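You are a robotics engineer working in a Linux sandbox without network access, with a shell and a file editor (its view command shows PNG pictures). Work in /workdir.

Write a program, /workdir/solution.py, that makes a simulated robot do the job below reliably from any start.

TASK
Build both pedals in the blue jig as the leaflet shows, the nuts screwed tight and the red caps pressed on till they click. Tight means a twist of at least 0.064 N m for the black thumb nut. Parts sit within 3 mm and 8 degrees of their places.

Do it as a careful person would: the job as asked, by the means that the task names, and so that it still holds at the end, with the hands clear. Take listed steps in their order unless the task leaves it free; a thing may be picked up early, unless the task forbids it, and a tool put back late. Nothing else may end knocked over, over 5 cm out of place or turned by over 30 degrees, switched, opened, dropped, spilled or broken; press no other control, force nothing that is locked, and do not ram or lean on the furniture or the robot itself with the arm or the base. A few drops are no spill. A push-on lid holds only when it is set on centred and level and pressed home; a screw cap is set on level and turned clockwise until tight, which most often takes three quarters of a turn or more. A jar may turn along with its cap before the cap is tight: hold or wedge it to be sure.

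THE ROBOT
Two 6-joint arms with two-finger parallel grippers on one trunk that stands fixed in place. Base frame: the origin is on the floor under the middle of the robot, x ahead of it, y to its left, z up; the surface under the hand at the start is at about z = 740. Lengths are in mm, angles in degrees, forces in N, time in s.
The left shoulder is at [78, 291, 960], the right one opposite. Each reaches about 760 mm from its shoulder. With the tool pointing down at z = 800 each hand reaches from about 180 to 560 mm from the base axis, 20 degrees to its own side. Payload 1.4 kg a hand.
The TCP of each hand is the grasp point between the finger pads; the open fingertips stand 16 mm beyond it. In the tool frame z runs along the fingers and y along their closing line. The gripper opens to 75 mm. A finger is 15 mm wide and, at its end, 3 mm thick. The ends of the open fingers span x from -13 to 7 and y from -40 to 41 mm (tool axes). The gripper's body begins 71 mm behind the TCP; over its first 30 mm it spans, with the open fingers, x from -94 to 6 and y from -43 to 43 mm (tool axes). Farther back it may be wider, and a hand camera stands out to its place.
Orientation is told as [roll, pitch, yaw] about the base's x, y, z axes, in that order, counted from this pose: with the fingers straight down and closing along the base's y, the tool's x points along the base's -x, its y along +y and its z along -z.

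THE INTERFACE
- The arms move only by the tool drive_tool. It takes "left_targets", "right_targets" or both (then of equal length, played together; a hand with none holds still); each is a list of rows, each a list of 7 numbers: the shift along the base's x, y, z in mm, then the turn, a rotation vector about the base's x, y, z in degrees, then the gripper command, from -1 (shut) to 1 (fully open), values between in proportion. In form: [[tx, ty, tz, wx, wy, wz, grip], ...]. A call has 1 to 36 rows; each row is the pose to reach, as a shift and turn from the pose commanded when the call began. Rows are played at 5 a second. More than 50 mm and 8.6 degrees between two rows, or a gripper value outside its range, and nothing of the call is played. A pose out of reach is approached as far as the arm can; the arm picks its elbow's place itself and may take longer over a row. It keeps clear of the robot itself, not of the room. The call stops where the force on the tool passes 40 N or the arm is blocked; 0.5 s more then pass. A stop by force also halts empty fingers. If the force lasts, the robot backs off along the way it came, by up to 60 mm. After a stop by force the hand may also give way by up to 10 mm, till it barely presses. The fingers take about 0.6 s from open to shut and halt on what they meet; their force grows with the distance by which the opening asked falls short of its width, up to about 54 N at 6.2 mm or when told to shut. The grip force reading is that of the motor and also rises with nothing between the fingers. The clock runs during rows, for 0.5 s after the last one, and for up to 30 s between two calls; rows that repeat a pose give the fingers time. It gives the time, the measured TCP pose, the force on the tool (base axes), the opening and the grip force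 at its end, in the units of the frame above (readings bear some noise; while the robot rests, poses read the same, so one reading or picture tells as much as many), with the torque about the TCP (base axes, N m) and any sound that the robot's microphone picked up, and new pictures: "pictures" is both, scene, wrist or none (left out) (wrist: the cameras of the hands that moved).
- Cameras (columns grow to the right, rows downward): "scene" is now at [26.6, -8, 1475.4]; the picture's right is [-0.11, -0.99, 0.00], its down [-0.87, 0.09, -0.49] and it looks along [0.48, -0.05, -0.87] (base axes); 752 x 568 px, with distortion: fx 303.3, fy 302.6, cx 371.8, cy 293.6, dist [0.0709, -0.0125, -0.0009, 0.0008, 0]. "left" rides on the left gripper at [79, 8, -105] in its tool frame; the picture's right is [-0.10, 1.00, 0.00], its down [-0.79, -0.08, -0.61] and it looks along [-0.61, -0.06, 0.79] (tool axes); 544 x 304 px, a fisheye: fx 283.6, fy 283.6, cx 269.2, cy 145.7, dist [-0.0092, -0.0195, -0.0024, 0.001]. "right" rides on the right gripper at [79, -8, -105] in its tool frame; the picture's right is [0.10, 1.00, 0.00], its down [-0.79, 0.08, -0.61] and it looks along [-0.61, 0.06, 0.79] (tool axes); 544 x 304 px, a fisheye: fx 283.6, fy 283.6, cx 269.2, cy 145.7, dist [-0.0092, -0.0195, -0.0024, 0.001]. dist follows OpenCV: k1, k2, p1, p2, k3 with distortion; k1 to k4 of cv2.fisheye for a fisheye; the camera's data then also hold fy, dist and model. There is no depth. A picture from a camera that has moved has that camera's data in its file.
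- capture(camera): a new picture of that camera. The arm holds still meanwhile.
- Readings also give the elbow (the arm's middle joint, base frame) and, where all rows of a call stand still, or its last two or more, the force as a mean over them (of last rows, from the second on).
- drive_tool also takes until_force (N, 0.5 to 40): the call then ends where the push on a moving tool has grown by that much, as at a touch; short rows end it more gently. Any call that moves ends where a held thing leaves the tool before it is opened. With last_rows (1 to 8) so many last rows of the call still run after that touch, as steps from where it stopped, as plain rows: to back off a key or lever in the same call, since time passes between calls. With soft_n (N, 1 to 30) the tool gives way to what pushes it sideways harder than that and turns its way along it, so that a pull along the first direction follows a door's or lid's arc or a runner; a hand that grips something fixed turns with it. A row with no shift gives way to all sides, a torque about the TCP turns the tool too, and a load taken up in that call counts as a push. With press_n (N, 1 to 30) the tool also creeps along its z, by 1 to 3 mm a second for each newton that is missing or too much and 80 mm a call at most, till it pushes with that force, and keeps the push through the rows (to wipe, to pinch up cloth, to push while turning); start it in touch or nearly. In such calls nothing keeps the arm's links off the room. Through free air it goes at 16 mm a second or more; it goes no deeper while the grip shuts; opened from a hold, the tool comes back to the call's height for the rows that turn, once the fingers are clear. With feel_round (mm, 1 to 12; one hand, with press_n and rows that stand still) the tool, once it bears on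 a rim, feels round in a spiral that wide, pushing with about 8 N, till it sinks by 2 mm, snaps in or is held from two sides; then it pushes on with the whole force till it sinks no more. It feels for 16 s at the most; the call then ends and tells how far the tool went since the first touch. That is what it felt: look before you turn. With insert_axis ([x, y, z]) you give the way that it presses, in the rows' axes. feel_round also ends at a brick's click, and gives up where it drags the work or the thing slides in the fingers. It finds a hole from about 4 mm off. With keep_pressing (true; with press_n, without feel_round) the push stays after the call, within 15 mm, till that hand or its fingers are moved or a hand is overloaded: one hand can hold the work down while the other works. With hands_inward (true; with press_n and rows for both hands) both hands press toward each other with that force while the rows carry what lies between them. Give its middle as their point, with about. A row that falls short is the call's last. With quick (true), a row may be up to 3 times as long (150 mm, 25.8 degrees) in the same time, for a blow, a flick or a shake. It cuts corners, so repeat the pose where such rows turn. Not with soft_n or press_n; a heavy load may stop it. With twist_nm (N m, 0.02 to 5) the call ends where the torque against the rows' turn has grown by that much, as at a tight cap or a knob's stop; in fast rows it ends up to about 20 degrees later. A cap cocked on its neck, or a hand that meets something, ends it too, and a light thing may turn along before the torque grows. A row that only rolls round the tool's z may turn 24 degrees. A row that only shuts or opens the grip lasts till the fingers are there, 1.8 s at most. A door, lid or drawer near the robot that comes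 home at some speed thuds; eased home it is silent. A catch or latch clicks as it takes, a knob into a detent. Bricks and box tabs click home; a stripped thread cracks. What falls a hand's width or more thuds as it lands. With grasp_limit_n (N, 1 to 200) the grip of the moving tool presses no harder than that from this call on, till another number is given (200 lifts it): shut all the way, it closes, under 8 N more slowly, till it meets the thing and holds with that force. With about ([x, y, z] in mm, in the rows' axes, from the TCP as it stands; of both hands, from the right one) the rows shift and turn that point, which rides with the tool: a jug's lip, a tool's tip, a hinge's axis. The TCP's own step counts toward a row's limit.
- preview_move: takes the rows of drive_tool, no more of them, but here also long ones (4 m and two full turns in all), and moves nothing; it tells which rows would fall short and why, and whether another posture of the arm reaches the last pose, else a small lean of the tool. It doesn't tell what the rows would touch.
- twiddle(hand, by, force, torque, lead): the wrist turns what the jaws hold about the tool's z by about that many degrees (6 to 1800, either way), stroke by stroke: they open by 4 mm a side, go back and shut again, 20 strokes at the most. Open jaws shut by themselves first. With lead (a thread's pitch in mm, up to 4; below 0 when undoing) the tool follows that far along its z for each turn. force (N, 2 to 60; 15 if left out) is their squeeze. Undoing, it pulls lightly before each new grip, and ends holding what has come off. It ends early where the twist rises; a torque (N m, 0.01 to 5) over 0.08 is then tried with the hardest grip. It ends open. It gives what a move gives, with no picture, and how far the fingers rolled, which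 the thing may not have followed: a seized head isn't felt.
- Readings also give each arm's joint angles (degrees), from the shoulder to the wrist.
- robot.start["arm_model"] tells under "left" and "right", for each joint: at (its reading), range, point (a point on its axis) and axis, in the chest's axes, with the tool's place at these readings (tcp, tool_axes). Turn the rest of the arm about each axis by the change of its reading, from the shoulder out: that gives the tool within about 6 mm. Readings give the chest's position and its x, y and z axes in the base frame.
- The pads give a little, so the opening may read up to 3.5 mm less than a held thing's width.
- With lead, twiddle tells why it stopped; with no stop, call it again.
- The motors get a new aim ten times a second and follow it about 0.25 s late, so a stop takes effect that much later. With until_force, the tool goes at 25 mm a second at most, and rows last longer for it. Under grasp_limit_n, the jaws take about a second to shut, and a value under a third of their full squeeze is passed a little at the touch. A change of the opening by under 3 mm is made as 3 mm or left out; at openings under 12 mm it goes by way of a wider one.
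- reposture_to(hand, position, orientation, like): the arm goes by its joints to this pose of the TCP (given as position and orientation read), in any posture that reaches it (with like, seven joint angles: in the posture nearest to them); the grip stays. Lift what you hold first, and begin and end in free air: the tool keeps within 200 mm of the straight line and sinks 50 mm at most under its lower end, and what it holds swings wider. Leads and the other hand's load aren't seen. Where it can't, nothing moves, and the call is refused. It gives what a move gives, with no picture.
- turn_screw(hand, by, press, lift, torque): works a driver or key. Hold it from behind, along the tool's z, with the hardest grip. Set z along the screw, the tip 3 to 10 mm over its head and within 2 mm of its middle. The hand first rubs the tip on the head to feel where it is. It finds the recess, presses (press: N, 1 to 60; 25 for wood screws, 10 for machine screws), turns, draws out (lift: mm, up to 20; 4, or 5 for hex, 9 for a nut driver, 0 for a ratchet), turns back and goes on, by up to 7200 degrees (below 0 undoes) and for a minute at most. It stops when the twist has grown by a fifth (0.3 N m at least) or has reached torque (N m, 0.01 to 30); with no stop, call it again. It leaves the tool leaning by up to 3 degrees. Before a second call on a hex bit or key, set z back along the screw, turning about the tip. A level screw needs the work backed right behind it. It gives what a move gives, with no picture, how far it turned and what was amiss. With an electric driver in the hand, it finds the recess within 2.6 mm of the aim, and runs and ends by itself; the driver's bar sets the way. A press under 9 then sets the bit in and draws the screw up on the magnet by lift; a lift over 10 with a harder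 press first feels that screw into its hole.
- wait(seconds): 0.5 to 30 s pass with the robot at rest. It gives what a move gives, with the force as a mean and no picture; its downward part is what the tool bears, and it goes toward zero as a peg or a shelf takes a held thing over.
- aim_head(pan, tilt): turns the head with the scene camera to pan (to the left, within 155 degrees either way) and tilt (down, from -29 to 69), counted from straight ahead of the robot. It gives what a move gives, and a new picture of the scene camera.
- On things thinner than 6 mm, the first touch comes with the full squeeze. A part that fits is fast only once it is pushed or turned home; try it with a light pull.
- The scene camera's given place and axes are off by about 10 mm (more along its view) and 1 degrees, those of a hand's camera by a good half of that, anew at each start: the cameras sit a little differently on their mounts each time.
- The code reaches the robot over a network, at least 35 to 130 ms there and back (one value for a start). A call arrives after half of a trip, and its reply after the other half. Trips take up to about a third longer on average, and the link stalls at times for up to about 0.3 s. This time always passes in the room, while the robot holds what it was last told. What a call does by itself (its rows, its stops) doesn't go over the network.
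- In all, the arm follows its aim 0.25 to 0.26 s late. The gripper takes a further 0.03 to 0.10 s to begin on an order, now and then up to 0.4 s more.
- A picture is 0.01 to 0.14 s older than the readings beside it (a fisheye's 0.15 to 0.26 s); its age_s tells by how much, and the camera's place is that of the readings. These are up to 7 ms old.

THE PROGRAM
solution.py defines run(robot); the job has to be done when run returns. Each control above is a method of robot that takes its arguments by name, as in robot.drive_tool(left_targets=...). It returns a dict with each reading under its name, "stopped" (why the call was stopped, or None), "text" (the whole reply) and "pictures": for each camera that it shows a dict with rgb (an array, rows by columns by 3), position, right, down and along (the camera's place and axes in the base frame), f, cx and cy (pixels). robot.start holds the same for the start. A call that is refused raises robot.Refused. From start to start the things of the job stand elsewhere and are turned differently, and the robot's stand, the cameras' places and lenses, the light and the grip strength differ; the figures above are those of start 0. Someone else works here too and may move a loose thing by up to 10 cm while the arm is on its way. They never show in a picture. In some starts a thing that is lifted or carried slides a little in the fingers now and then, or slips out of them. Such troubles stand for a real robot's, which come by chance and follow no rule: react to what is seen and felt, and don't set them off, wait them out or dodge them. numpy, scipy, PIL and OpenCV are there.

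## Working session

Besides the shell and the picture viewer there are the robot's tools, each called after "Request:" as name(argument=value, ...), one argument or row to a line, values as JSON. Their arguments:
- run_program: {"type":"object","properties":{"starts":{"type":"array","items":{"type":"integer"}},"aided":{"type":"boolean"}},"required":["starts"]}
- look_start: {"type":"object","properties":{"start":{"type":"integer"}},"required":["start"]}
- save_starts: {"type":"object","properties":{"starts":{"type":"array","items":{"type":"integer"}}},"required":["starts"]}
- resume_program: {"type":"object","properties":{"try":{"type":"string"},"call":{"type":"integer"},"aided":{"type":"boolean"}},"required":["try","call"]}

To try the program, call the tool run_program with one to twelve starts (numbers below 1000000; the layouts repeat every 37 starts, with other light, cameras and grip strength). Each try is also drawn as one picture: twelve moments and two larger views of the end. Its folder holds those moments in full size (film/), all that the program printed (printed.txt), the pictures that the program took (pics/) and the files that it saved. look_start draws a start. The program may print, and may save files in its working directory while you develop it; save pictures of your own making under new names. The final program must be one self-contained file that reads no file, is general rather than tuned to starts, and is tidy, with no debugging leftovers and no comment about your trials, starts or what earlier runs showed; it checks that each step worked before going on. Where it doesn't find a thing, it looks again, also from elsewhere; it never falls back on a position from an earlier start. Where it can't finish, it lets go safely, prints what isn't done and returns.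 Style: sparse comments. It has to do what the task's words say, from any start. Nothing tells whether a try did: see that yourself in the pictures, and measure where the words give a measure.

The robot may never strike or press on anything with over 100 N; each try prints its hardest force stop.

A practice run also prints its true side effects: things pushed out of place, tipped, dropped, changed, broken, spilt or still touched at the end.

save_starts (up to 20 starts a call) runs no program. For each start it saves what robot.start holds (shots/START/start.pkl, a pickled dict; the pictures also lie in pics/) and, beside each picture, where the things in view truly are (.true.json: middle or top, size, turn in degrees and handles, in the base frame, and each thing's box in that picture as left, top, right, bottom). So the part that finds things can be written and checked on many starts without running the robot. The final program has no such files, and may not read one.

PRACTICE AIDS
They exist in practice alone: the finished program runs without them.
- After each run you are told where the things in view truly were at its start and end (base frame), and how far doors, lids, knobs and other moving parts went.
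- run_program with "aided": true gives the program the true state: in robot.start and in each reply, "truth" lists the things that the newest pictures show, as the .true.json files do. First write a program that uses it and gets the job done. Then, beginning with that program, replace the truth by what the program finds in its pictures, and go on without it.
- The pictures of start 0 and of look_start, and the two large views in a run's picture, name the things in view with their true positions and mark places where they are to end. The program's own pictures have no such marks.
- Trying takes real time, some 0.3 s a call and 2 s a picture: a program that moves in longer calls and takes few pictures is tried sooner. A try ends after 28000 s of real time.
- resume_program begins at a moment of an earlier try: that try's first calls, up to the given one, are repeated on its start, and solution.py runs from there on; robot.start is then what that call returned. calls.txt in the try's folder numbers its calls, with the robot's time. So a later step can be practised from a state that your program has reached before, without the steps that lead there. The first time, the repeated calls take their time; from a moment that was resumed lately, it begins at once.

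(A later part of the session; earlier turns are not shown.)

```bash
cd /workdir; cat src/d_arm.py src/f_cell.py
```

```text
DOWN = np.diag([-1.0, 1.0, -1.0])
FULL_GAP = 75.0
SPARE = 4.5  # room between an open finger and the part


class Trouble(Exception):
    """A step did not work."""
    def __init__(self, text): super().__init__(text); say('  raised:', text) #DEV


def attitude(heading, tilt):
    """Tool axes for fingers that point down, tilted toward the heading; the camera trails behind."""
    return turn(Z, heading) @ turn(Y, -tilt) @ DOWN


def spin(axis, angles, v):
    c, s = np.cos(angles)[:, None], np.sin(angles)[:, None]
    return v * c + np.cross(axis, v) * s + (v @ axis)[..., None] * axis * (1 - c)


def sweep(axis, a, b):
    return np.arctan2(np.cross(a, b) @ axis, (a * b).sum(-1) - (a @ axis) * (b @ axis))


def camera_pose(picture):
    return Pose(picture['position'], square(np.array([picture['right'], picture['down'], picture['along']]).T))


class Arm:
    """Kinematics in the base frame; joint angles are in radians."""

    def __init__(self, model, chest):
        moving = [k for k, (low, high) in enumerate(model['range']) if high > low]
        self.at, self.range = np.radians(model['at'])[moving], np.radians(model['range'])[moving]
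        self.points, self.axes = chest @ np.array(model['point'])[moving], unit(np.array(model['axis'])[moving]) @ chest.R.T
        self.tool = chest @ Pose(model['tcp'], square(np.array(model['tool_axes']).T))
        self.wrist = self.points[5] + self.axes[5] * ((self.points[4] - self.points[5]) @ self.axes[5])

    def forward(self, q):
        link, points, axes = Pose(), [], []
        for point, axis, change in zip(self.points, self.axes, q - self.at):
            points.append(link @ point)
            axes.append(link.R @ axis)
            link = link @ Pose().turned(rot(axis * change), point)
        return link @ self.tool, np.array(points), np.array(axes)

    def inverse(self, p, R):
        """Joint angles for many poses at once, and for each joint the degrees left to its limit."""
        a, P = self.axes, self.points
        G = R @ self.tool.R.T
        wrist = p + G @ (self.wrist - self.tool.p) - P[0]
        d0 = sweep(a[0], self.wrist - P[0], wrist)
        roll, side = spin(a[0], -d0, G @ a[5]), spin(a[0], -d0, G @ a[4])
        u, v = a[1] @ a[5], a[1] @ np.cross(a[4], a[5])
        d4 = np.arcsin(np.clip(roll @ a[1] * np.sign(v) / np.hypot(u, v), -1, 1)) - np.arctan(u / v)
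        pitch = sweep(a[1], spin(a[4], d4, a[5]), roll)
        d5 = sweep(a[5], a[4], spin(a[4], -d4, spin(a[1], -pitch, side)))
        span = P[0] + spin(a[0], -d0, wrist) - spin(a[1], pitch, self.wrist - P[3]) - P[1]
        upper, fore = P[2] - P[1], P[3] - P[2]
        lengths = np.linalg.norm(upper) * np.linalg.norm(fore)
        bend = np.arccos(np.clip(((span * span).sum(1) - upper @ upper - fore @ fore) / (2 * lengths), -1, 1))
        bent = sweep(a[1], upper, fore)
        d2 = np.sign(bent) * bend - bent
        d1 = sweep(a[1], upper + spin(a[1], d2, fore), span)
        q = wrap(self.at + np.c_[d0, d1, d2, pitch - d1 - d2, d4, d5] - self.range.mean(1), 2 * np.pi) + self.range.mean(1)
        room = np.degrees(np.minimum(q - self.range[:, 0], self.range[:, 1] - q))
        room[:, 2] = np.minimum(room[:, 2], np.degrees(bend) - 16)
        room[:, 0] = np.minimum(room[:, 0], (np.hypot(wrist[:, 0], wrist[:, 1]) - 90) / 3)
        return q, room

    def joints(self, pose):
        return self.inverse(pose.p[None], pose.R[None])[0][0]


class Hand:
    """One arm. A Kalman filter, fed by pictures, tells how the true pose differs from the one that the motors read."""

    SPREADS = np.r_[np.radians([1.2, 1.2, 1.2, 2, 2, 2, 0, 0.08, 0.12, 0.5, 0.5, 0, 0, 0, 0, 0.3, 0.3, 0, 0.08]),
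                    10, 10, 6, np.radians([0.5, 0.5, 1.3, 0.12, 0.12, 0.2, 0.35, 0.3, 0.25])]
    BACKLASH = np.radians(0.15)
    STIFFNESS = np.array([450, 420, 250, 45, 45, 45]) * 1000.0  # N mm per radian

    def __init__(self, cell, side):
        self.cell, self.robot, self.side = cell, cell.robot, side
        start = self.robot.start
        self.arm = Arm(start['arm_model'][side], Pose(start['chest position'], square(np.array(start['chest axes']).T)))
        self.x, self.P = np.zeros(len(self.SPREADS)), np.diag(self.SPREADS ** 2)
        self.x[18] = self.BACKLASH
        self.q, self.slack, self.parked, self.sounds = None, 0.0, False, ''
        self.load, self.width = None, 0.0
        self.hear(start)
        self.sent, self.opening = self.read, FULL_GAP
        self.lens = self.mount = self.read.inv() @ camera_pose(start['pictures'][side])
        self.shapes = {}

    def hear(self, reply):
        roll, pitch, yaw = reply[self.side + '_orientation']
        self.gap, self.force = reply[self.side + '_finger_gap'], np.array(reply[self.side + '_contact_force'])
        self.sounds += str(reply.get('heard') or '')
        self.note(Pose(reply[self.side + '_position'], turn(Z, yaw) @ turn(Y, pitch) @ turn(X, roll) @ DOWN))

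    def note(self, read):
        q = self.arm.joints(read)
        if self.q is not None:
            self.slack = float(np.clip(self.slack + (q - self.q)[0] / max(self.x[18], self.BACKLASH / 3), -1, 1))
            keep = np.ones(len(self.x))
            keep[-6:] = 0.9 * np.exp(-np.abs(q - self.q) / np.radians(12))
            self.x, self.P = self.x * keep, self.P * np.outer(keep, keep) + np.diag((1 - keep ** 2) * self.SPREADS ** 2)
        self.read, self.q = read, q

    def effects(self, q, slack):
        """How joint offsets, sag, backlash, the board's place and free play each move the tool."""
        tool, points, axes = self.arm.forward(q)
        J = np.vstack([np.cross(axes, tool.p - points).T, axes.T])
        masses = [((points[1] + points[2]) / 2, 12, 2), ((points[2] + points[3]) / 2, 10, 3), (points[3], 4, 3),
                  (points[5], 4, 5), ((points[5] + tool.p) / 2, 6, 6)]
        torque = sum(weight / 1000 * (np.cross(at - points, -Z) * axes).sum(1) * (np.arange(6) < carriers)
                     for at, weight, carriers in masses)
        return np.hstack([J, J * (torque - (0, 9, 4.5, 0.3, 0, 0)), J * np.tanh(torque / 0.1), -J[:, :1] * slack,
                          lever(tool.p - self.cell.base.p), J])

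    @property
    def pose(self):
        return self.cell.base.inv() @ self.read.moved(self.effects(self.q, self.slack) @ self.x)

    @property
    def frame(self):
        """The board's pose as this arm finds it."""
        return self.cell.base.moved(-self.x[19:25])

    @property
    def lag(self):
        return (self.read.p - self.sent.p) @ self.cell.base.R

    def doubt(self):
        H = both(self.cell.base.R.T) @ self.effects(self.q, self.slack)
        return H, H @ self.P @ H.T + spread(0.25, 0.08)

    def learn(self, pose, cov):
        H, S = self.doubt()
        K = self.P @ H.T @ np.linalg.inv(S)
        self.x = self.x + K @ pose.minus(self.pose)
        self.P = self.P - K @ (S - cov) @ K.T
        self.P = (self.P + self.P.T) / 2

    def aims(self, poses, loose):
        """The readings at which the hand truly has these poses; if loose, the base motor stands in the middle of its play."""
        slack, error, aims = self.slack, self.effects(self.q, self.slack) @ self.x, []
        link = self.q[0] - slack * self.x[18]
        for pose in poses:
            true = self.cell.base @ pose
            for k in range(3):
                q = self.arm.joints(true.moved(-error))
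                if k == 1:
                    change = q[0] - slack * self.x[18] - link
                    link += change
                    slack = 0.0 if loose else np.sign(change) if abs(change) > np.radians(0.03) else 0.6 * slack
                error = self.effects(q, slack) @ self.x
            aims.append(true.moved(-error))
        return aims

    def pressing(self, pose, force):
        """The pose to ask for so that the soft arm, held up at this pose, presses straight down with that force."""
        tool, points, axes = self.arm.forward(self.arm.joints(self.cell.base @ pose))
        J = both(self.cell.base.R.T) @ np.vstack([np.cross(axes, tool.p - points).T, axes.T])
        return pose.moved(-force * J @ (J[2] / self.STIFFNESS))

    def drive(self, poses, gap=None, pace=25.0, trim=0.0, dwell=1, loose=False, **options):
        """Goes through these true poses, `pace` mm a row. `trim` is the share of the arm's lag that is made up for."""
        self.opening = self.opening if gap is None else gap
        self.parked = False
        origin = self.sent.moved(trim * self.read.minus(self.sent))
        rows, last = [], origin
        for aim in self.aims(poses, loose) or [origin]:
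            step = aim.minus(last)
            count = int(max(np.linalg.norm(step[:3]) / pace, np.degrees(np.linalg.norm(step[3:])) / 8.4)) + 1
            rows += [last.moved(step * (k + 1) / count) for k in range(count)]
            last = aim
        rows += [last] * dwell
        grip = float(np.clip(2 * self.opening / FULL_GAP - 1, -1, 1))
        for k in range(0, len(rows), 36):
            steps = [row.minus(origin) for row in rows[k:k + 36]]
            targets = [[*map(float, np.r_[step[:3], np.degrees(step[3:])]), grip] for step in steps]
            reply = self.robot.drive_tool(**{self.side + '_targets': targets}, **options)
            self.hear(reply)
            origin = rows[k:k + 36][-1]
            self.sent = self.read if reply['stopped'] else origin
            if reply['stopped']:
                say('  STOP', reply['stopped'][:150]) #DEV
                break
        if self.load is not None:
            self.check_hold(reply)
        return reply

    def check_hold(self, reply):
        if reply['stopped']:
            self.hear(self.robot.wait(seconds=1))
        if self.gap < 0.65 * self.width:
            part = self.release()
            part.trusted = False
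            raise Trouble('the %s slipped out of the fingers' % part.kind)

    def release(self):
        part, self.load = self.load, None
        part.solids = SHAPES[part.kind]
        part.put(where(part), spread(1.5, 3))
        self.drive([], self.width + 2 * SPARE + 1, dwell=3)
        return part

    def reach(self, p, R, margin=6):
        """For poses in the board's frame: joint angles, and a cost that is endless out of reach."""
        q, room = self.arm.inverse(self.frame @ p, self.frame.R @ R)
        return q, np.where(room.min(1) > margin, np.maximum(0, 1 - room / 28) ** 2 @ (3, 3, 9, 3, 3, 3), np.inf)

    def reaches(self, pose, margin=6):
        return np.isfinite(self.reach(pose.p[None], pose.R[None], margin)[1][0])

    def shape(self, gap):
        gap = round(gap)
        if gap not in self.shapes:
            self.shapes[gap] = Bulk(hand_solids(gap, self.lens))
        return self.shapes[gap]

    def body(self):
        body = Thing('hand', hand_solids(self.gap, self.lens))
        body.hand, body.trusted = self, False
        return body

    def fingers(self):
        fingers = Thing('fingers', finger_solids(self.gap))
        fingers.hand, fingers.trusted = self, False
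        return fingers

    def view(self):
        picture = self.robot.capture(camera=self.side)['pictures'][self.side]
        view = View(picture, self.pose, self.mount, self.doubt()[1], self)
        view.riders = [self.fingers()]
        return view

    def calibrate(self, picture):
        """Finds where the camera truly sits from the outline of the open fingers."""
        view = View(picture, Pose(), self.mount, None, self)
        fingers = self.fingers()
        fingers.cov, fingers.trusted = spread(5, 0.35), True
        backdrop = Thing('backdrop', [box((-3000, 3000), (-3000, 3000), (60, 70), OTHER, False)])
        search(view, [fingers, backdrop], fingers, bright=True)
        found = fit([view], [fingers], [fingers], reaches=(5, 3, 2, 2), start=[Pose()], noise=0.4)
        if found > 0.5:
            self.mount = fingers.pose.inv() @ self.mount
        return found


class Cell:
    """The workplace as the robot knows it."""

    def __init__(self, robot):
        self.robot, self.mishaps = robot, (Trouble, robot.Refused, ValueError)
        self.base = Pose((350, 0, TABLE_HEIGHT + THICKNESS))
        self.hands = [Hand(self, side) for side in ('left', 'right')]
        self.board = Thing('board', board_solids())
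        self.bench, self.shelf = Thing('bench', bench_solids()), Thing('shelf', [box((-150, 146), (-480, 480), (800, 841), FINGER, False)])
        shoulders = [Turned([(0, 840), (72, 840), (72, 1100), (0, 1100)], FINGER, hand.arm.points[0]) for hand in self.hands]
        self.trunk = Thing('trunk', [box((-150, 167), (-500, 500), (779, 862), FINGER)] + shoulders)
        self.parts = [Part(kind, place) for kind, place in HOMES] + [Part(kind) for kind in STRAYS for _ in range(2)]
        self.adrift = True
        self.settle(self.base)
        for hand in self.hands:
            hand.calibrate(robot.start['pictures'][hand.side])

    def settle(self, base):
        self.base = base
        self.shelf.pose = self.trunk.pose = base.inv()

    def scene(self):
        return [self.board] + [part for part in self.parts if part.trusted]

    def obstacles(self, *but):
        """What stands about; a part that is not found yet could be anywhere."""
        hazes = {min(part.skin[:, 2].max() + 10, 90) for part in self.parts if not part.trusted}
        standing = [thing for thing in self.scene() if thing not in but and thing.hand is None]
        return [self.bench, self.trunk] + standing + [Thing('haze', [box(*AREA.T, (0, top), OTHER)]) for top in sorted(hazes)[-1:]]

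    def park(self, hand):
        if not hand.parked:
            side = np.sign(hand.arm.points[0, 1])
            place = 270, side * min(390, 480 + side * self.base.p[1]), TABLE_HEIGHT + 260
            self.move(hand, hand.frame.inv() @ Pose(place, attitude(10 * side, 5)), FULL_GAP)
            hand.parked = True

    def travel(self, hand, goal, gap=None):
        self.park(next(other for other in self.hands if other is not hand))
        self.move(hand, goal, gap)

    def move(self, hand, goal, gap=None):
        """Takes a hand through free air to a pose; the fingers go to `gap` on the way."""
        bulk = hand.shape(hand.opening if hand.load is None else max(hand.gap, 0))
        if hand.load is not None:
            bulk, gap = bulk.carrying(hand.load, hand.load.pose), None
        elif gap is not None:
            bulk = Bulk(bulk.blocks + hand.shape(gap).blocks) if abs(gap - hand.opening) > 1 else bulk
        room = Room(self.obstacles())
        if gap is not None and room.clearance(hand.pose, bulk) < 2:
            self.move(hand, goal)
            reply = hand.drive([goal], gap, dwell=3)
        else:
            reply = hand.drive(free_path(hand, goal, room, bulk), gap, pace=30)
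        if not reply['stopped'] and 4.5 < np.linalg.norm(hand.lag) < 40:
            reply = hand.drive([goal], trim=0.7)
        if reply['stopped'] or np.linalg.norm(hand.pose.p - goal.p) > 15:
            raise Trouble('the %s hand did not get through: %s' % (hand.side, reply['stopped']))

    def look(self, hand, *free, learn=True):
        """Takes a picture, and corrects from it the hand's pose and those of the given things."""
        view, scene = hand.view(), self.scene()
        items = [view, *free]
        expected, poses, cov = view.pose, [item.pose for item in items], view.cov
        start, results = [expected] + [thing.rest for thing in free], []

        def match(reaches):
            share = fit([view], scene, items, reaches=reaches, start=start)
            return self.board.found if self.board.shown > 40 else share + 0.1

        for widen in (0, 1):
            view.cov = cov + widen * spread(8, 1.5) + (not learn) * spread(1, 0.3)
            restore(items, poses)
            if np.sqrt(np.trace(view.cov[:3, :3])) > 3.5:
                search(view, scene + view.riders, view, only=[thing for thing in scene if thing.hand is None])
            balance(view, scene)
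            quality = match((6, 3, 2))
            results.append((quality - 0.1 * widen, [item.pose for item in items]))
            if quality > 0.65:
                break
        if widen and results[0][0] > results[1][0]:
            view.cov, widen = cov, 0
            restore(items, results[0][1])
            quality = match((2,))
        note('look', hand, view, expected, quality, free, poses[1:]) #DEV
        view.good = quality > 0.48 and len(view.miss) > 25
        if not view.good:
            restore(items, poses)
            if self.board.shown > 150 and quality < 0.3:
                self.adrift = True
                raise Trouble('the board is not where it was')
        elif learn:
            hand.P[19:22, 19:22] += widen * 25 * np.eye(3)
            hand.learn(view.pose, view.fitted + spread(0.2, 0.06) / 2)
            for part in scene[1:]:
                if part.shown > 25 and part.hand is None and not part.done:
                    part.misses = part.misses + 1 if part.found < 0.1 else 0
                    if part.misses: say('    missing?', part.kind, f1(part.pose.p), part.shown, '%.2f' % part.found, part.misses) #DEV
        return view


def restore(items, poses):
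    for item, pose in zip(items, poses):
        item.pose = pose
```

```bash
cd /workdir; cat src/e_plan.py src/h_work.py
```

```text
SYMMETRY = {'spindle': 60, 'body': 180, 'reflector': 180}


class Bulk:
    """Convex blocks that move together."""

    def __init__(self, blocks):
        self.blocks = blocks
        most = max(len(block.planes) for block in blocks)
        self.planes = np.stack([np.resize(block.planes, (most, 4)) for block in blocks], 1).astype(np.float32)
        self.skin = np.vstack([block.skin(15) for block in blocks] + [block.corners for block in blocks])

    def carrying(self, thing, pose):
        corners = [(x, y, z) for x, y, z in itertools.product(*zip(thing.skin.min(0), thing.skin.max(0)))]
        return Bulk(self.blocks + [Block(pose @ corners, OTHER)])


class Room:
    """What a hand must keep clear of."""

    def __init__(self, things):
        self.points = np.vstack([where(thing) @ thing.skin for thing in things])
        self.slabs = [(where(thing), solid) for thing in things for solid in thing.solids if solid.radius > 100]

    def clearance(self, pose, bulk, most=20.0):
        skin = pose @ bulk.skin
        near = self.points[((self.points > skin.min(0) - most) & (self.points < skin.max(0) + most)).all(1)]
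        gaps = [solid.distance(at.local(skin)).min() for at, solid in self.slabs]
        if len(near):
            local = np.vstack([pose.local(near).T, np.ones(len(near))]).astype(np.float32)
            gaps.append((bulk.planes @ local).max(0).min())
        return float(min([most, *gaps]))


class Grip:
    """The tool's pose in a part's frame when it holds the part at a point, `depth` along the fingers."""

    def __init__(self, point, R, width, depth, cost, aside=0.3):
        self.pose = Pose(point - R @ (aside, 0, depth), R)
        self.point, self.width, self.cost = np.array(point, float), width, cost
        self.opening = min(FULL_GAP, width + 2 * SPARE)
        self.sink = 2.2 if cost >= 3 else 0.7  # a shallow grip is taken with the fingertips on the ground


def ring_grip(kind, tilt, below, cost, aside=0.3):
    """A grip whose fingertips end `below` the ring's foot."""
    _, r, _, h, _ = RINGS[kind]
    corner = (6.3 - abs(aside)) * abs(np.sin(np.radians(tilt)))
    depth = 14 - (h / 2 + below - corner) / np.cos(np.radians(tilt))
    return Grip(Z * h / 2, attitude(0, tilt), 2 * r, np.clip(depth, 5, 10 if below > 0 else 14), cost, aside)


def grips_for(kind):
    upright, around = range(-55, 56, 5), range(-140, 141, 5)
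    slanted = [t for t in around if 30 < abs(t) < 95]  # for a long part that lies flat
    if kind in RINGS:
        return [ring_grip(kind, t, 3, 0) for t in upright] + [ring_grip(kind, t, -1.3, 3, np.clip(t / 3, -4, 4)) for t in upright]
    if kind == 'spindle':
        grips = [Grip(Z * z, attitude(a, t), width, 5, cost) for a in range(0, 60, 10) for t in upright
                 for z, width, cost in ((60, 8.9, 0), (98, 6.9, 0.7))]
        return grips + [Grip(Z * z, attitude(a, t), width, 11.5, 4 + abs(z - 55) / 15, -2 * np.sign(t)) for a in range(0, 60, 10)
                        for t in slanted for z, width in ((40, 9.7), (60, 8.9), (82, 7.6))]
    if kind == 'reflector':
        grips = [Grip(Z * 53, attitude(a, t), width, 8, cost) for t in upright for a, width, cost in ((0, 6.6, 0), (90, 13.7, 0.5))]
        return grips + [Grip(Z * 51 - turn(Z, a) @ X * 3.3 * np.sign(t), attitude(a, t), width, depth, 3) for t in slanted
                        for a, width, depth in ((0, 6.6, 8), (90, 13.7, 12 if abs(t) < 70 else 10))]
    if kind == 'cap':
        grips = [Grip(Z * z, attitude(0, t), 26, depth, cost + extra) for t in around
                 for z, cost in ((15, 0), (7, 2), (20, 2)) for depth, extra in ((5, 0), (9, 0.7), (12, 2.5))]
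        return grips + [Grip(Z * 13.5, turn(X, a) @ attitude(0, t), 27, depth, cost) for a in (90, -90) for t in (0, 5, 10)
                        for depth, cost in ((6, 2), (13, 3.5), (18, 6))]
    grips = [Grip(Z * 71, attitude(a, t), 25.8, depth, cost) for a in range(0, 180, 15) for t in around
             for depth, cost in ((7, 0), (10, 0.7), (12.5, 3))]
    grips += [Grip(Z * z, attitude(a, t), 20.2, depth, 0.3 + abs(a) / 20 + cost) for z in (24, 36, 46) for a in (-30, -15, 0, 15, 30)
              for t in around if abs(t) > 35 for depth, cost in ((8, 0), (11.5, 2))]
    for y in (-36.6, 36.6):
        grips += [Grip((0, y, 56), attitude(90, t), 19.3, 6, 1.5) for t in around]
        grips += [Grip((0, y, z), attitude(0, t), 13, 6, 2.5) for z in (24, 46) for t in around if abs(t) > 35]
        grips += [Grip((0, y, 34.9), turn(X, a) @ attitude(0, t), 61.8, 7, 2) for a in (90, -90) for t in range(0, 360, 10)]
    return grips


@functools.lru_cache(None)
def grips_of(kind):
    own = Room([Thing(kind, SHAPES[kind])])
    fingers = functools.lru_cache(None)(lambda gap: Bulk(finger_blocks(gap, 1)))
    return [grip for grip in grips_for(kind) if own.clearance(grip.pose, fingers(grip.opening)) > 1.5]


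class Stop:
    """A place where a part is taken or left: it moves upright over `rise`, and is let go at one of the heights in `drops`.
    The last carry may only begin at a stop that is ready. A stop without a rise is the hand that holds the part."""

    def __init__(self, pose, rise, drops=(0.0,), cost=0.0, ready=True, room=None, drop_cost=0.04):
        self.pose, self.rise, self.drops, self.cost, self.ready, self.room = pose, rise, drops, cost, ready, room
        self.drop_cost = drop_cost


class Leg:
    """One carry: which hand, which grip, the part's pose at both ends, and the open hand's way in and out."""

    def __init__(self, router, start, end, cost):
        _, self.hand, self.grip, self.source = router.parts(*start)
        self.stop, _, _, self.target = router.parts(*end)
        self.approach, (self.drop, self.retreat) = router.checked[start][1], router.checked[end]
        self.cost = cost


def awkwardness(R):
    """A hand sees best, and sags least, when it points down with a slight tilt."""
    tilt = np.degrees(np.arctan2(-R[:, 2, 0], -R[:, 2, 2])) - 12
    return (tilt / np.where(tilt > 0, 24, 40)) ** 2 + 12 * R[:, 2, 1] ** 2


class Router:
    """Finds the cheapest carries that take a part to a goal, setting it down on the way where one grip cannot do."""

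    def __init__(self, hands, grips, part, room, start, goals, spots=()):
        self.hands, self.grips, self.room, self.stops = hands, grips, room, [start, *goals, *spots]
        self.own, self.goals = Room([Thing(part.kind, SHAPES[part.kind])]), 1 + len(goals)
        self.turns = [Pose(R=turn(Z, a)) for a in range(0, 360, SYMMETRY.get(part.kind, 15))]
        if part.kind in RINGS or part.kind == 'reflector':
            self.turns += [spun @ Pose(Z * part.skin[:, 2].max(), turn(X, 180)) for spun in self.turns]
        held = [[spun @ grip.pose for spun in self.turns] for grip in grips]
        p, R = np.array([[h.p for h in row] for row in held]), np.array([[h.R for h in row] for row in held])
        self.cost = np.full((len(self.stops), len(hands)) + p.shape[:2], np.inf, np.float32)
        for n, stop in enumerate(self.stops):
            if stop.rise is None:
                self.cost[n] = 0
                continue
            at, axes = stop.pose @ p, stop.pose.R @ R
            usable = (axes[..., 2, 2] < -0.55) & (np.abs(axes[..., 2, 1]) < 0.6)
            at, axes = at[usable], axes[usable]
            for h, hand in enumerate(hands):
                low, high = (hand.reach(at + Z * z, axes)[1] for z in (stop.drops[0], stop.rise + 12))
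                self.cost[n, h][usable] = awkwardness(axes) + (low + high) / 2 + stop.cost
        for (h, hand), (g, grip) in itertools.product(enumerate(hands), enumerate(grips)):
            self.cost[0, h, g] += 2 * sum(used is hand and alike(grip, other) for used, other in part.tried)
        self.cost += np.array([grip.cost for grip in grips], np.float32)[:, None] / 2
        self.cost = self.cost.reshape(len(self.stops), -1, len(self.turns))
        self.useful = np.flatnonzero(np.isfinite(self.cost).any(2).sum(0) > 1)
        self.cost = self.cost[:, self.useful]
        self.best, self.checked = self.cost.min(2), {}

    def parts(self, n, k, s):
        h, g = divmod(self.useful[k], len(self.grips))
        return self.stops[n], self.hands[h], self.grips[g], self.stops[n].pose @ self.turns[s]

    def way_out(self, hand, pose, grip):
        """The shift that takes the open hand clear of the part itself: upward if it can, else back along the fingers."""
        tool = pose @ grip.pose
        for way in (Z, -tool.axis):
            for length in range(8, 130, 8):
                gap = self.own.clearance(grip.pose.shifted(way @ pose.R * length), hand.shape(grip.opening))
                if gap < 1 or not hand.reaches(tool.shifted(way * length)):
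                    break
                if gap > 7 and length >= 24:
                    return way * length

    def check(self, n, k, s):
        stop, hand, grip, pose = self.parts(n, k, s)
        if stop.rise is None:
            self.checked[n, k, s] = 0, None
            return
        room, bulk, tool = stop.room or self.room, hand.shape(grip.opening), pose @ grip.pose
        penalty, way = np.inf, None
        for drop in stop.drops:
            gap = room.clearance(tool.shifted(Z * drop), bulk)
            if drop == stop.drops[-1] or min(gap, room.clearance(tool.shifted(Z * drop), hand.shape(grip.width))) > 2:
                way = self.way_out(hand, pose.shifted(Z * drop), grip) if gap > -0.5 else None
                break
        if way is not None:
            shifts = [Z * z for z in np.arange(drop + 8, stop.rise + 30, 16)] + [Z * drop + way * t for t in (0.5, 1)]
            above = min(room.clearance(tool.shifted(shift), bulk) for shift in shifts)
            if above > 2:
                penalty = 1.5 * (1 - min(gap, 5) / 5) ** 2 + 6 * max(0, 1 - gap) + 2 * (1 - min(above, 10) / 10) ** 2
                penalty += stop.drop_cost * (drop - stop.drops[0])
        self.checked[n, k, s] = drop, way
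        self.cost[n, k, s] += penalty
        self.best[n, k] = self.cost[n, k].min()

    def cheapest(self, most_legs):
        """The cost and the chain of (stop, grip) pairs, as far as the checks made so far allow."""
        unready = np.array([0 if stop.ready else np.inf for stop in self.stops], np.float32)
        fetched = np.where(np.arange(len(self.stops)) == 0, 0, np.inf).astype(np.float32)  # to get the part to each stop
        finish, layers, best = self.best[1:self.goals].min(0), [], (np.inf, [])
        for count in range(most_legs):
            at = np.flatnonzero(np.isfinite(fetched))
            if not len(at):
                break
            holding = fetched[at, None] + self.best[at]
            total = holding + unready[at, None] + finish
            m, k = np.unravel_index(total.argmin(), total.shape)
            if total[m, k] < best[0]:
                chain = [(at[m], k), (1 + self.best[1:self.goals, k].argmin(), k)]
                for before, held in reversed(layers):
                    n = chain[0][0]
                    g = (held.min(0) + self.best[n]).argmin()
                    chain = [(before[held[:, g].argmin()], g), (n, g)] + chain
                best = float(total[m, k]), chain
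            if count < most_legs - 1:
                layers.append((at, holding))
                fetched = (holding.min(0) + self.best).min(1) + 3
                fetched[:self.goals] = np.inf
        return best

    def legs(self, most_legs=1):
        for _ in range(4000 if len(self.useful) else 0):
            cost, chain = self.cheapest(most_legs)
            chain = [(n, k, int(self.cost[n, k].argmin())) for n, k in chain]
            unchecked = {key for key in chain if key not in self.checked}
            if not unchecked:
                return [Leg(self, start, end, cost) for start, end in zip(chain[::2], chain[1::2])]
            for key in unchecked:
                self.check(*key)
        return []


def alike(a, b):
    difference = a.pose.minus(b.pose)
    return np.linalg.norm(a.point - b.point) < 5 and np.degrees(np.linalg.norm(difference[3:])) < 18


def crossing(hand, a, b, bulge, room, bulk, margin):
    """The poses between two, by the joints and with a bulge; None unless they keep the margin from the room."""
    qa, qb = (hand.reach(pose.p[None], pose.R[None])[0][0] for pose in (a, b))
    count = int(max(np.linalg.norm(a.p - b.p) / 12, np.degrees(np.abs(qa - qb).max()) / 4, np.abs(bulge).max() / 1.2)) + 1
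    base, floors, path = hand.frame.inv(), [room.clearance(pose, bulk) - 0.5 for pose in (a, b)], {}
    for k in sorted(range(1, count), key=lambda k: -(k & -k)):
        t = k / count
        pose = path[k] = base @ hand.arm.forward(qa + t * (qb - qa) + np.radians(bulge) * np.sin(np.pi * t))[0]
        needed = min(margin, *(floor + 0.2 * np.linalg.norm(pose.p - end.p) for floor, end in zip(floors, (a, b))))
        if room.clearance(pose, bulk) < needed or bulge.any() and 0.15 < t < 0.85 and not hand.reaches(pose):
            return None
    return [path[k] for k in range(2, count - 1, 2)]


def free_path(hand, goal, room, bulk):
    """Poses that lead to the goal clear of the room: up, across by the joints, and down."""
    ends = []
    for pose in (hand.pose, goal):
        least, lifts = min(room.clearance(pose, bulk), 3) - 0.5, [pose]
        for z in range(15, 181, 15):
            lifted = pose.shifted(Z * z)
            if not hand.reaches(lifted) or room.clearance(lifted, bulk) < least:
                break
            lifts.append(lifted)
        ends.append(lifts)
    steps = [{min(k, len(lifts) - 1) for k in (0, 2, 4, 7, 10, 12)} for lifts in ends]
    plain = np.array([(0, out - up, -out, 0, 0, 0) for up in (0, 15, 30, 50) for out in (0, 12)], float)
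    wild = np.random.default_rng(0).normal(0, 20, (40, 6))
    for margin, bulges in ((14, plain), (7, plain), (7, wild)):
        for i, j, bulge in sorted(itertools.product(*steps, bulges), key=lambda way: 15 * (way[0] + way[1]) + 4 * np.abs(way[2]).sum()):
            a, b = ends[0][i], ends[1][j]
            path = crossing(hand, a, b, bulge, room, bulk, margin)
            if path is not None:
                return [a] * (2 if i else 0) + path + [b] * (2 if j else 0) + [goal]
    raise Trouble('no free way for the %s hand' % hand.side)


SQUEEZE = {'seal': 14, 'cap': 22, 'body': 42}
GRIP_FORCE = 30
HOPS = [(0, 0, 0), (0.7, 0, 0), (-0.7, 0, 0), (0, 0.6, 3), (0, -0.6, -3), (1.4, 0, 0), (-1.4, 0, 0), (0.7, 0.6, -5), (-0.7, -0.6, 5),
        (2.2, 0, 0), (-2.2, 0, 0)]  # away from the shoulder, across, turn
SPOTS = [(50, 0)] + [(x, s * y) for x, y in ((55, 70), (55, 125), (45, 190), (45, 250), (150, 168), (175, 265)) for s in (1, -1)]


def ground_axes(hand):
    """Level directions away from the shoulder and across."""
    away = unit((hand.pose.p - hand.cell.base.local(hand.arm.points[0])) * (1, 1, 0))
    return np.array([away, np.cross(Z, away)])


def follow(cell, view, part):
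    """Where the held part no longer shows as expected, finds how it has slid in the fingers."""
    pose, rest, cov, shown, pads = part.pose, part.rest, part.cov, max(part.shown, 10), Z * 7
    best, slid = part.found + 0.13, None
    part.cov = hinged(pads - pose.p, (3, 0.3, 3), (1.5, 8, 3))
    for slide, degrees in itertools.product((0, 4, -4, 8, 13), (0, 10, -10)):
        part.pose = pose.turned(turn(Y, degrees), pads).shifted(-view.pose.R[2] * slide)
        fit([view], cell.scene(), [part], only=[part], reaches=(8, 5, 3, 2))
        score = part.found * min(1, part.shown / shown)
        if score > max(best, 0.55):
            best, slid = score, part.pose
    if slid: say('    SLID', f6(slid.minus(pose)), '%.2f' % best) #DEV
    part.pose, part.rest, part.cov = slid or pose, slid or rest, cov


def watch(cell, hand, *free, learn=True):
    """A look that also keeps track of what the hand holds."""
    view = cell.look(hand, *free, learn=learn)
    if learn and hand.load is not None and hand.load.found < 0.75:
        follow(cell, view, hand.load)
    return view


def line_up(cell, hand, goal, free, tolerance, tries=4):
    """Looks and corrects till the tool stands at goal(). Only the way across is trimmed finely: the arm does not hold the others."""
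    for k in range(tries):
        watch(cell, hand, *free)
        miss = hand.pose.minus(goal())
        away, across = ground_axes(hand) @ miss[:3]
        say('    miss %.1f %.1f %.1f' % (away, across, miss[2]), f1(np.degrees(miss[3:])), st(hand)) #DEV
        near = abs(across) < tolerance and abs(away) < tolerance + 1.2 and abs(miss[2]) < 2.6
        if near and np.degrees(np.linalg.norm(miss[3:5])) < 1.5 and abs(np.degrees(miss[5])) < 3 or k == tries - 1:
            break
        if not hand.reaches(goal(), 0):
            raise Trouble('the %s hand cannot line up' % hand.side)
        hand.drive([goal()], pace=1.2 if np.linalg.norm(miss[:3]) < 5 else 4, trim=0.25)


def pick(cell, part, leg):
    hand, grip = leg.hand, leg.grip
    held = part.pose.inv() @ leg.source @ grip.pose
    say('pick', part.kind, f1(part.pose.p), show(leg), stamp(cell)) #DEV

    def goal():
        return (part.pose @ held).shifted(-Z * grip.sink)

    cell.travel(hand, goal().shifted(leg.approach), grip.opening)
    cell.look(hand, part)
    if part.shown > 10 and part.found < 0.22:
        part.trusted = False
        raise Trouble('the %s is not where it was' % part.kind)
    hand.drive([goal().shifted(leg.approach * share) for share in (0.85, 0)], pace=7, dwell=2)
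    line_up(cell, hand, goal, [part], 1.0, 3)
    if np.linalg.norm(hand.pose.p - goal().p) < 5:
        hand.drive([hand.pose], 0, dwell=6, loose=True, grasp_limit_n=SQUEEZE.get(part.kind, GRIP_FORCE))
        say('  shut', st(hand)) #DEV
    if not -3.5 < hand.gap - grip.width < 1.5:
        part.trusted = False
        hand.drive([], grip.opening, dwell=3)
        hand.drive([hand.pose.shifted(leg.approach)], pace=7)
        raise Trouble('the fingers did not get the %s' % part.kind)
    pose = hand.pose.inv() @ part.pose @ held @ grip.pose.inv()
    pose = pose.shifted(-Y * (pose @ grip.point)[1])
    part.put(pose, hinged(pose.R @ grip.point, (0.6, 0.3, 0.6), (1, 2, 1.5)), hand)
    part.solids, part.waiting = SHADED.get(part.kind, part.solids), False
    hand.load, hand.width = part, hand.gap
    hand.drive([hand.pose.shifted(Z * part.rise)], pace=7, loose=True)
    watch(cell, hand, part)
    part.rest = part.pose


def tool_for(part, target, like):
    """The tool's pose that brings the held part to the target; a round part keeps the hand as near to `like` as it can."""
    if part.kind in SYMMETRY:
        return target @ part.pose.inv()
    R = swing(like.R @ part.pose.axis, target.axis) @ like.R
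    return Pose(target.p - R @ part.pose.p, R)


def spots_for(part, room, rests, waiting=False):
    """Free places on the board. A part that is to wait there must not stand in front of the jig."""
    shape, points, stops = Silhouette(part.kind, [], []), room.points[room.points[:, 2] > 1], []
    for place, (cost, rest) in itertools.product(SPOTS, enumerate(rests)):
        ready = part.kind not in STRAYS or rest[2, 2] > 0.9 and (not waiting or part.kind == 'cap' or place[0] > 100)
        cost += 10 * sum(np.linalg.norm(place - other[:2]) < 70 for other in part.shunned)
        for yaw in range(0, SYMMETRY.get(part.kind, 1) if abs(rest[2, 2]) > 0.9 else 360, 30):
            pose = shape.resting(place, turn(Z, yaw) @ rest, 0)
            near = pose.local(points)
            near = near[np.linalg.norm(near - shape.middle, axis=1) < shape.radius + 12]
            if not len(near) or min(solid.distance(near).min() for solid in part.solids) > 9:
                stops.append(Stop(pose, 10, range(7 if part.kind in RINGS else 1), cost, ready))
    return stops


def set_down(cell, part, leg):
    hand, like = leg.hand, leg.target @ leg.grip.pose
    say('set down', part.kind, f1(leg.target.p), f1(leg.target.axis), stamp(cell)) #DEV

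    def tool(height):
        return tool_for(part, leg.target.shifted(Z * height), like)

    cell.travel(hand, tool(leg.drop + 18))
    line_up(cell, hand, lambda: tool(leg.drop + 12), [part], 2.5, 2)
    hand.drive([tool(leg.drop - 2.5)], pace=2.5, dwell=2, loose=True)
    say('  down', f6(where(part).minus(leg.target)), st(hand)) #DEV
    hand.release()
    part.trusted = False
    hand.drive([hand.pose.shifted(leg.retreat)], pace=7, loose=True)
    hunt(cell, part)
    part.waiting = leg.stop.ready and np.linalg.norm(part.pose.p - leg.target.p) < 15


def put_away(cell, hand):
    """Stands what the hand holds on a free spot."""
    part, tool = hand.load, hand.load.pose.inv()
    grip, room = Grip(tool @ (0.3, 0, 6), tool.R, hand.width + 1, 6, 0), Room(cell.obstacles())
    for rests in (RESTS[part.kind][:1], RESTS[part.kind]):
        for leg in Router([hand], [grip], part, room, Stop(where(part), None), spots_for(part, room, rests)).legs():
            return set_down(cell, part, leg)
    raise Trouble('there is no place for the %s' % part.kind)


def route(cell, part, others, later=None):
    """The carries that take a part to its seat. With the room as it will be `later`, the last one begins where the part can wait."""
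    room, best = Room(others), []
    ready = part.waiting if later else part.kind not in STRAYS or part.pose.axis[2] > 0.9
    start, goal = Stop(part.pose, part.rise, ready=ready), part.seat.stop(later)
    for most, rests in enumerate([(), RESTS[part.kind][:1], RESTS[part.kind]], 1):
        if ready or rests:
            spots = spots_for(part, room, rests, bool(later))
            legs = Router(cell.hands, grips_of(part.kind), part, room, start, [goal], spots).legs(most)
            best = min(best, legs, key=cost_of)
            if cost_of(best) < 8 * most:
                break
    return best


def cost_of(legs):
    return legs[0].cost if legs else np.inf


def touching(a, b):
    return min(solid.distance(b.pose.local(a.pose @ a.skin)).min() for solid in b.solids) < 3


def blocker(cell, part, legs, busy):
    """A loose part that has to be moved before this one, if any."""
    seated = Thing(part.kind, part.solids, part.seat.home)

    def distance(other):
        return min(np.linalg.norm((other.pose.p - end.pose.p)[:2]) for end in (part, seated))

    near = sorted((p for p in cell.parts if p.kind in STRAYS and not p.done and p not in busy and distance(p) < 230), key=distance)
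    for other in near:
        if touching(other, seated) or part.kind not in STRAYS and touching(other, part):
            return other
    if cost_of(legs) > 7 * len(legs):
        for other in near:
            if cost_of(route(cell, part, cell.obstacles(part, other))) < cost_of(legs) - 4:
                return other
    if near and not legs and route(cell, part, cell.obstacles(part, *near)):
        return near[0]


def bring(cell, part, later=None, busy=()):
    """Clears the way and sets the part down as often as needed till one carry takes it to its seat; gives that carry."""
    busy = [*busy, part]
    for _ in range(6):
        legs = route(cell, part, cell.obstacles(part), later)
        say('route', part.kind, ' > '.join(map(show, legs)), '%.1f' % cost_of(legs), 'to wait' * bool(later), stamp(cell)) #DEV
        if later and len(legs) == 1:
            return legs[0]
        other = blocker(cell, part, legs, busy)
        if other:
            say('in the way', other.kind, f1(other.pose.p)) #DEV
            other.waiting = False
            other.shunned.append(other.pose.p)
            bring(cell, other, later=Room(outlook(cell, other)), busy=busy)
        elif len(legs) == 1:
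            return legs[0]
        elif legs:
            with noted(part, legs[0]):
                pick(cell, part, legs[0])
                set_down(cell, part, legs[0])
        else:
            break
    part.trusted = False
    raise Trouble('there is no way to carry the %s' % part.kind)


@contextlib.contextmanager
def noted(part, leg):
    """Notes the hand and grip of a carry that fails, so that the next plan prefers others."""
    try:
        yield
    except Trouble:
        part.tried.append((leg.hand, leg.grip))
        raise


def outlook(cell, part):
    """The obstacles as they will stand when the part's turn comes."""
    step = list(STEPS).index
    built = [other for other in cell.parts if other is not part and step(other.kind) <= step(part.kind)]
    return cell.obstacles(part, *built) + [Thing(other.kind, other.solids, other.seat.home) for other in built]
```

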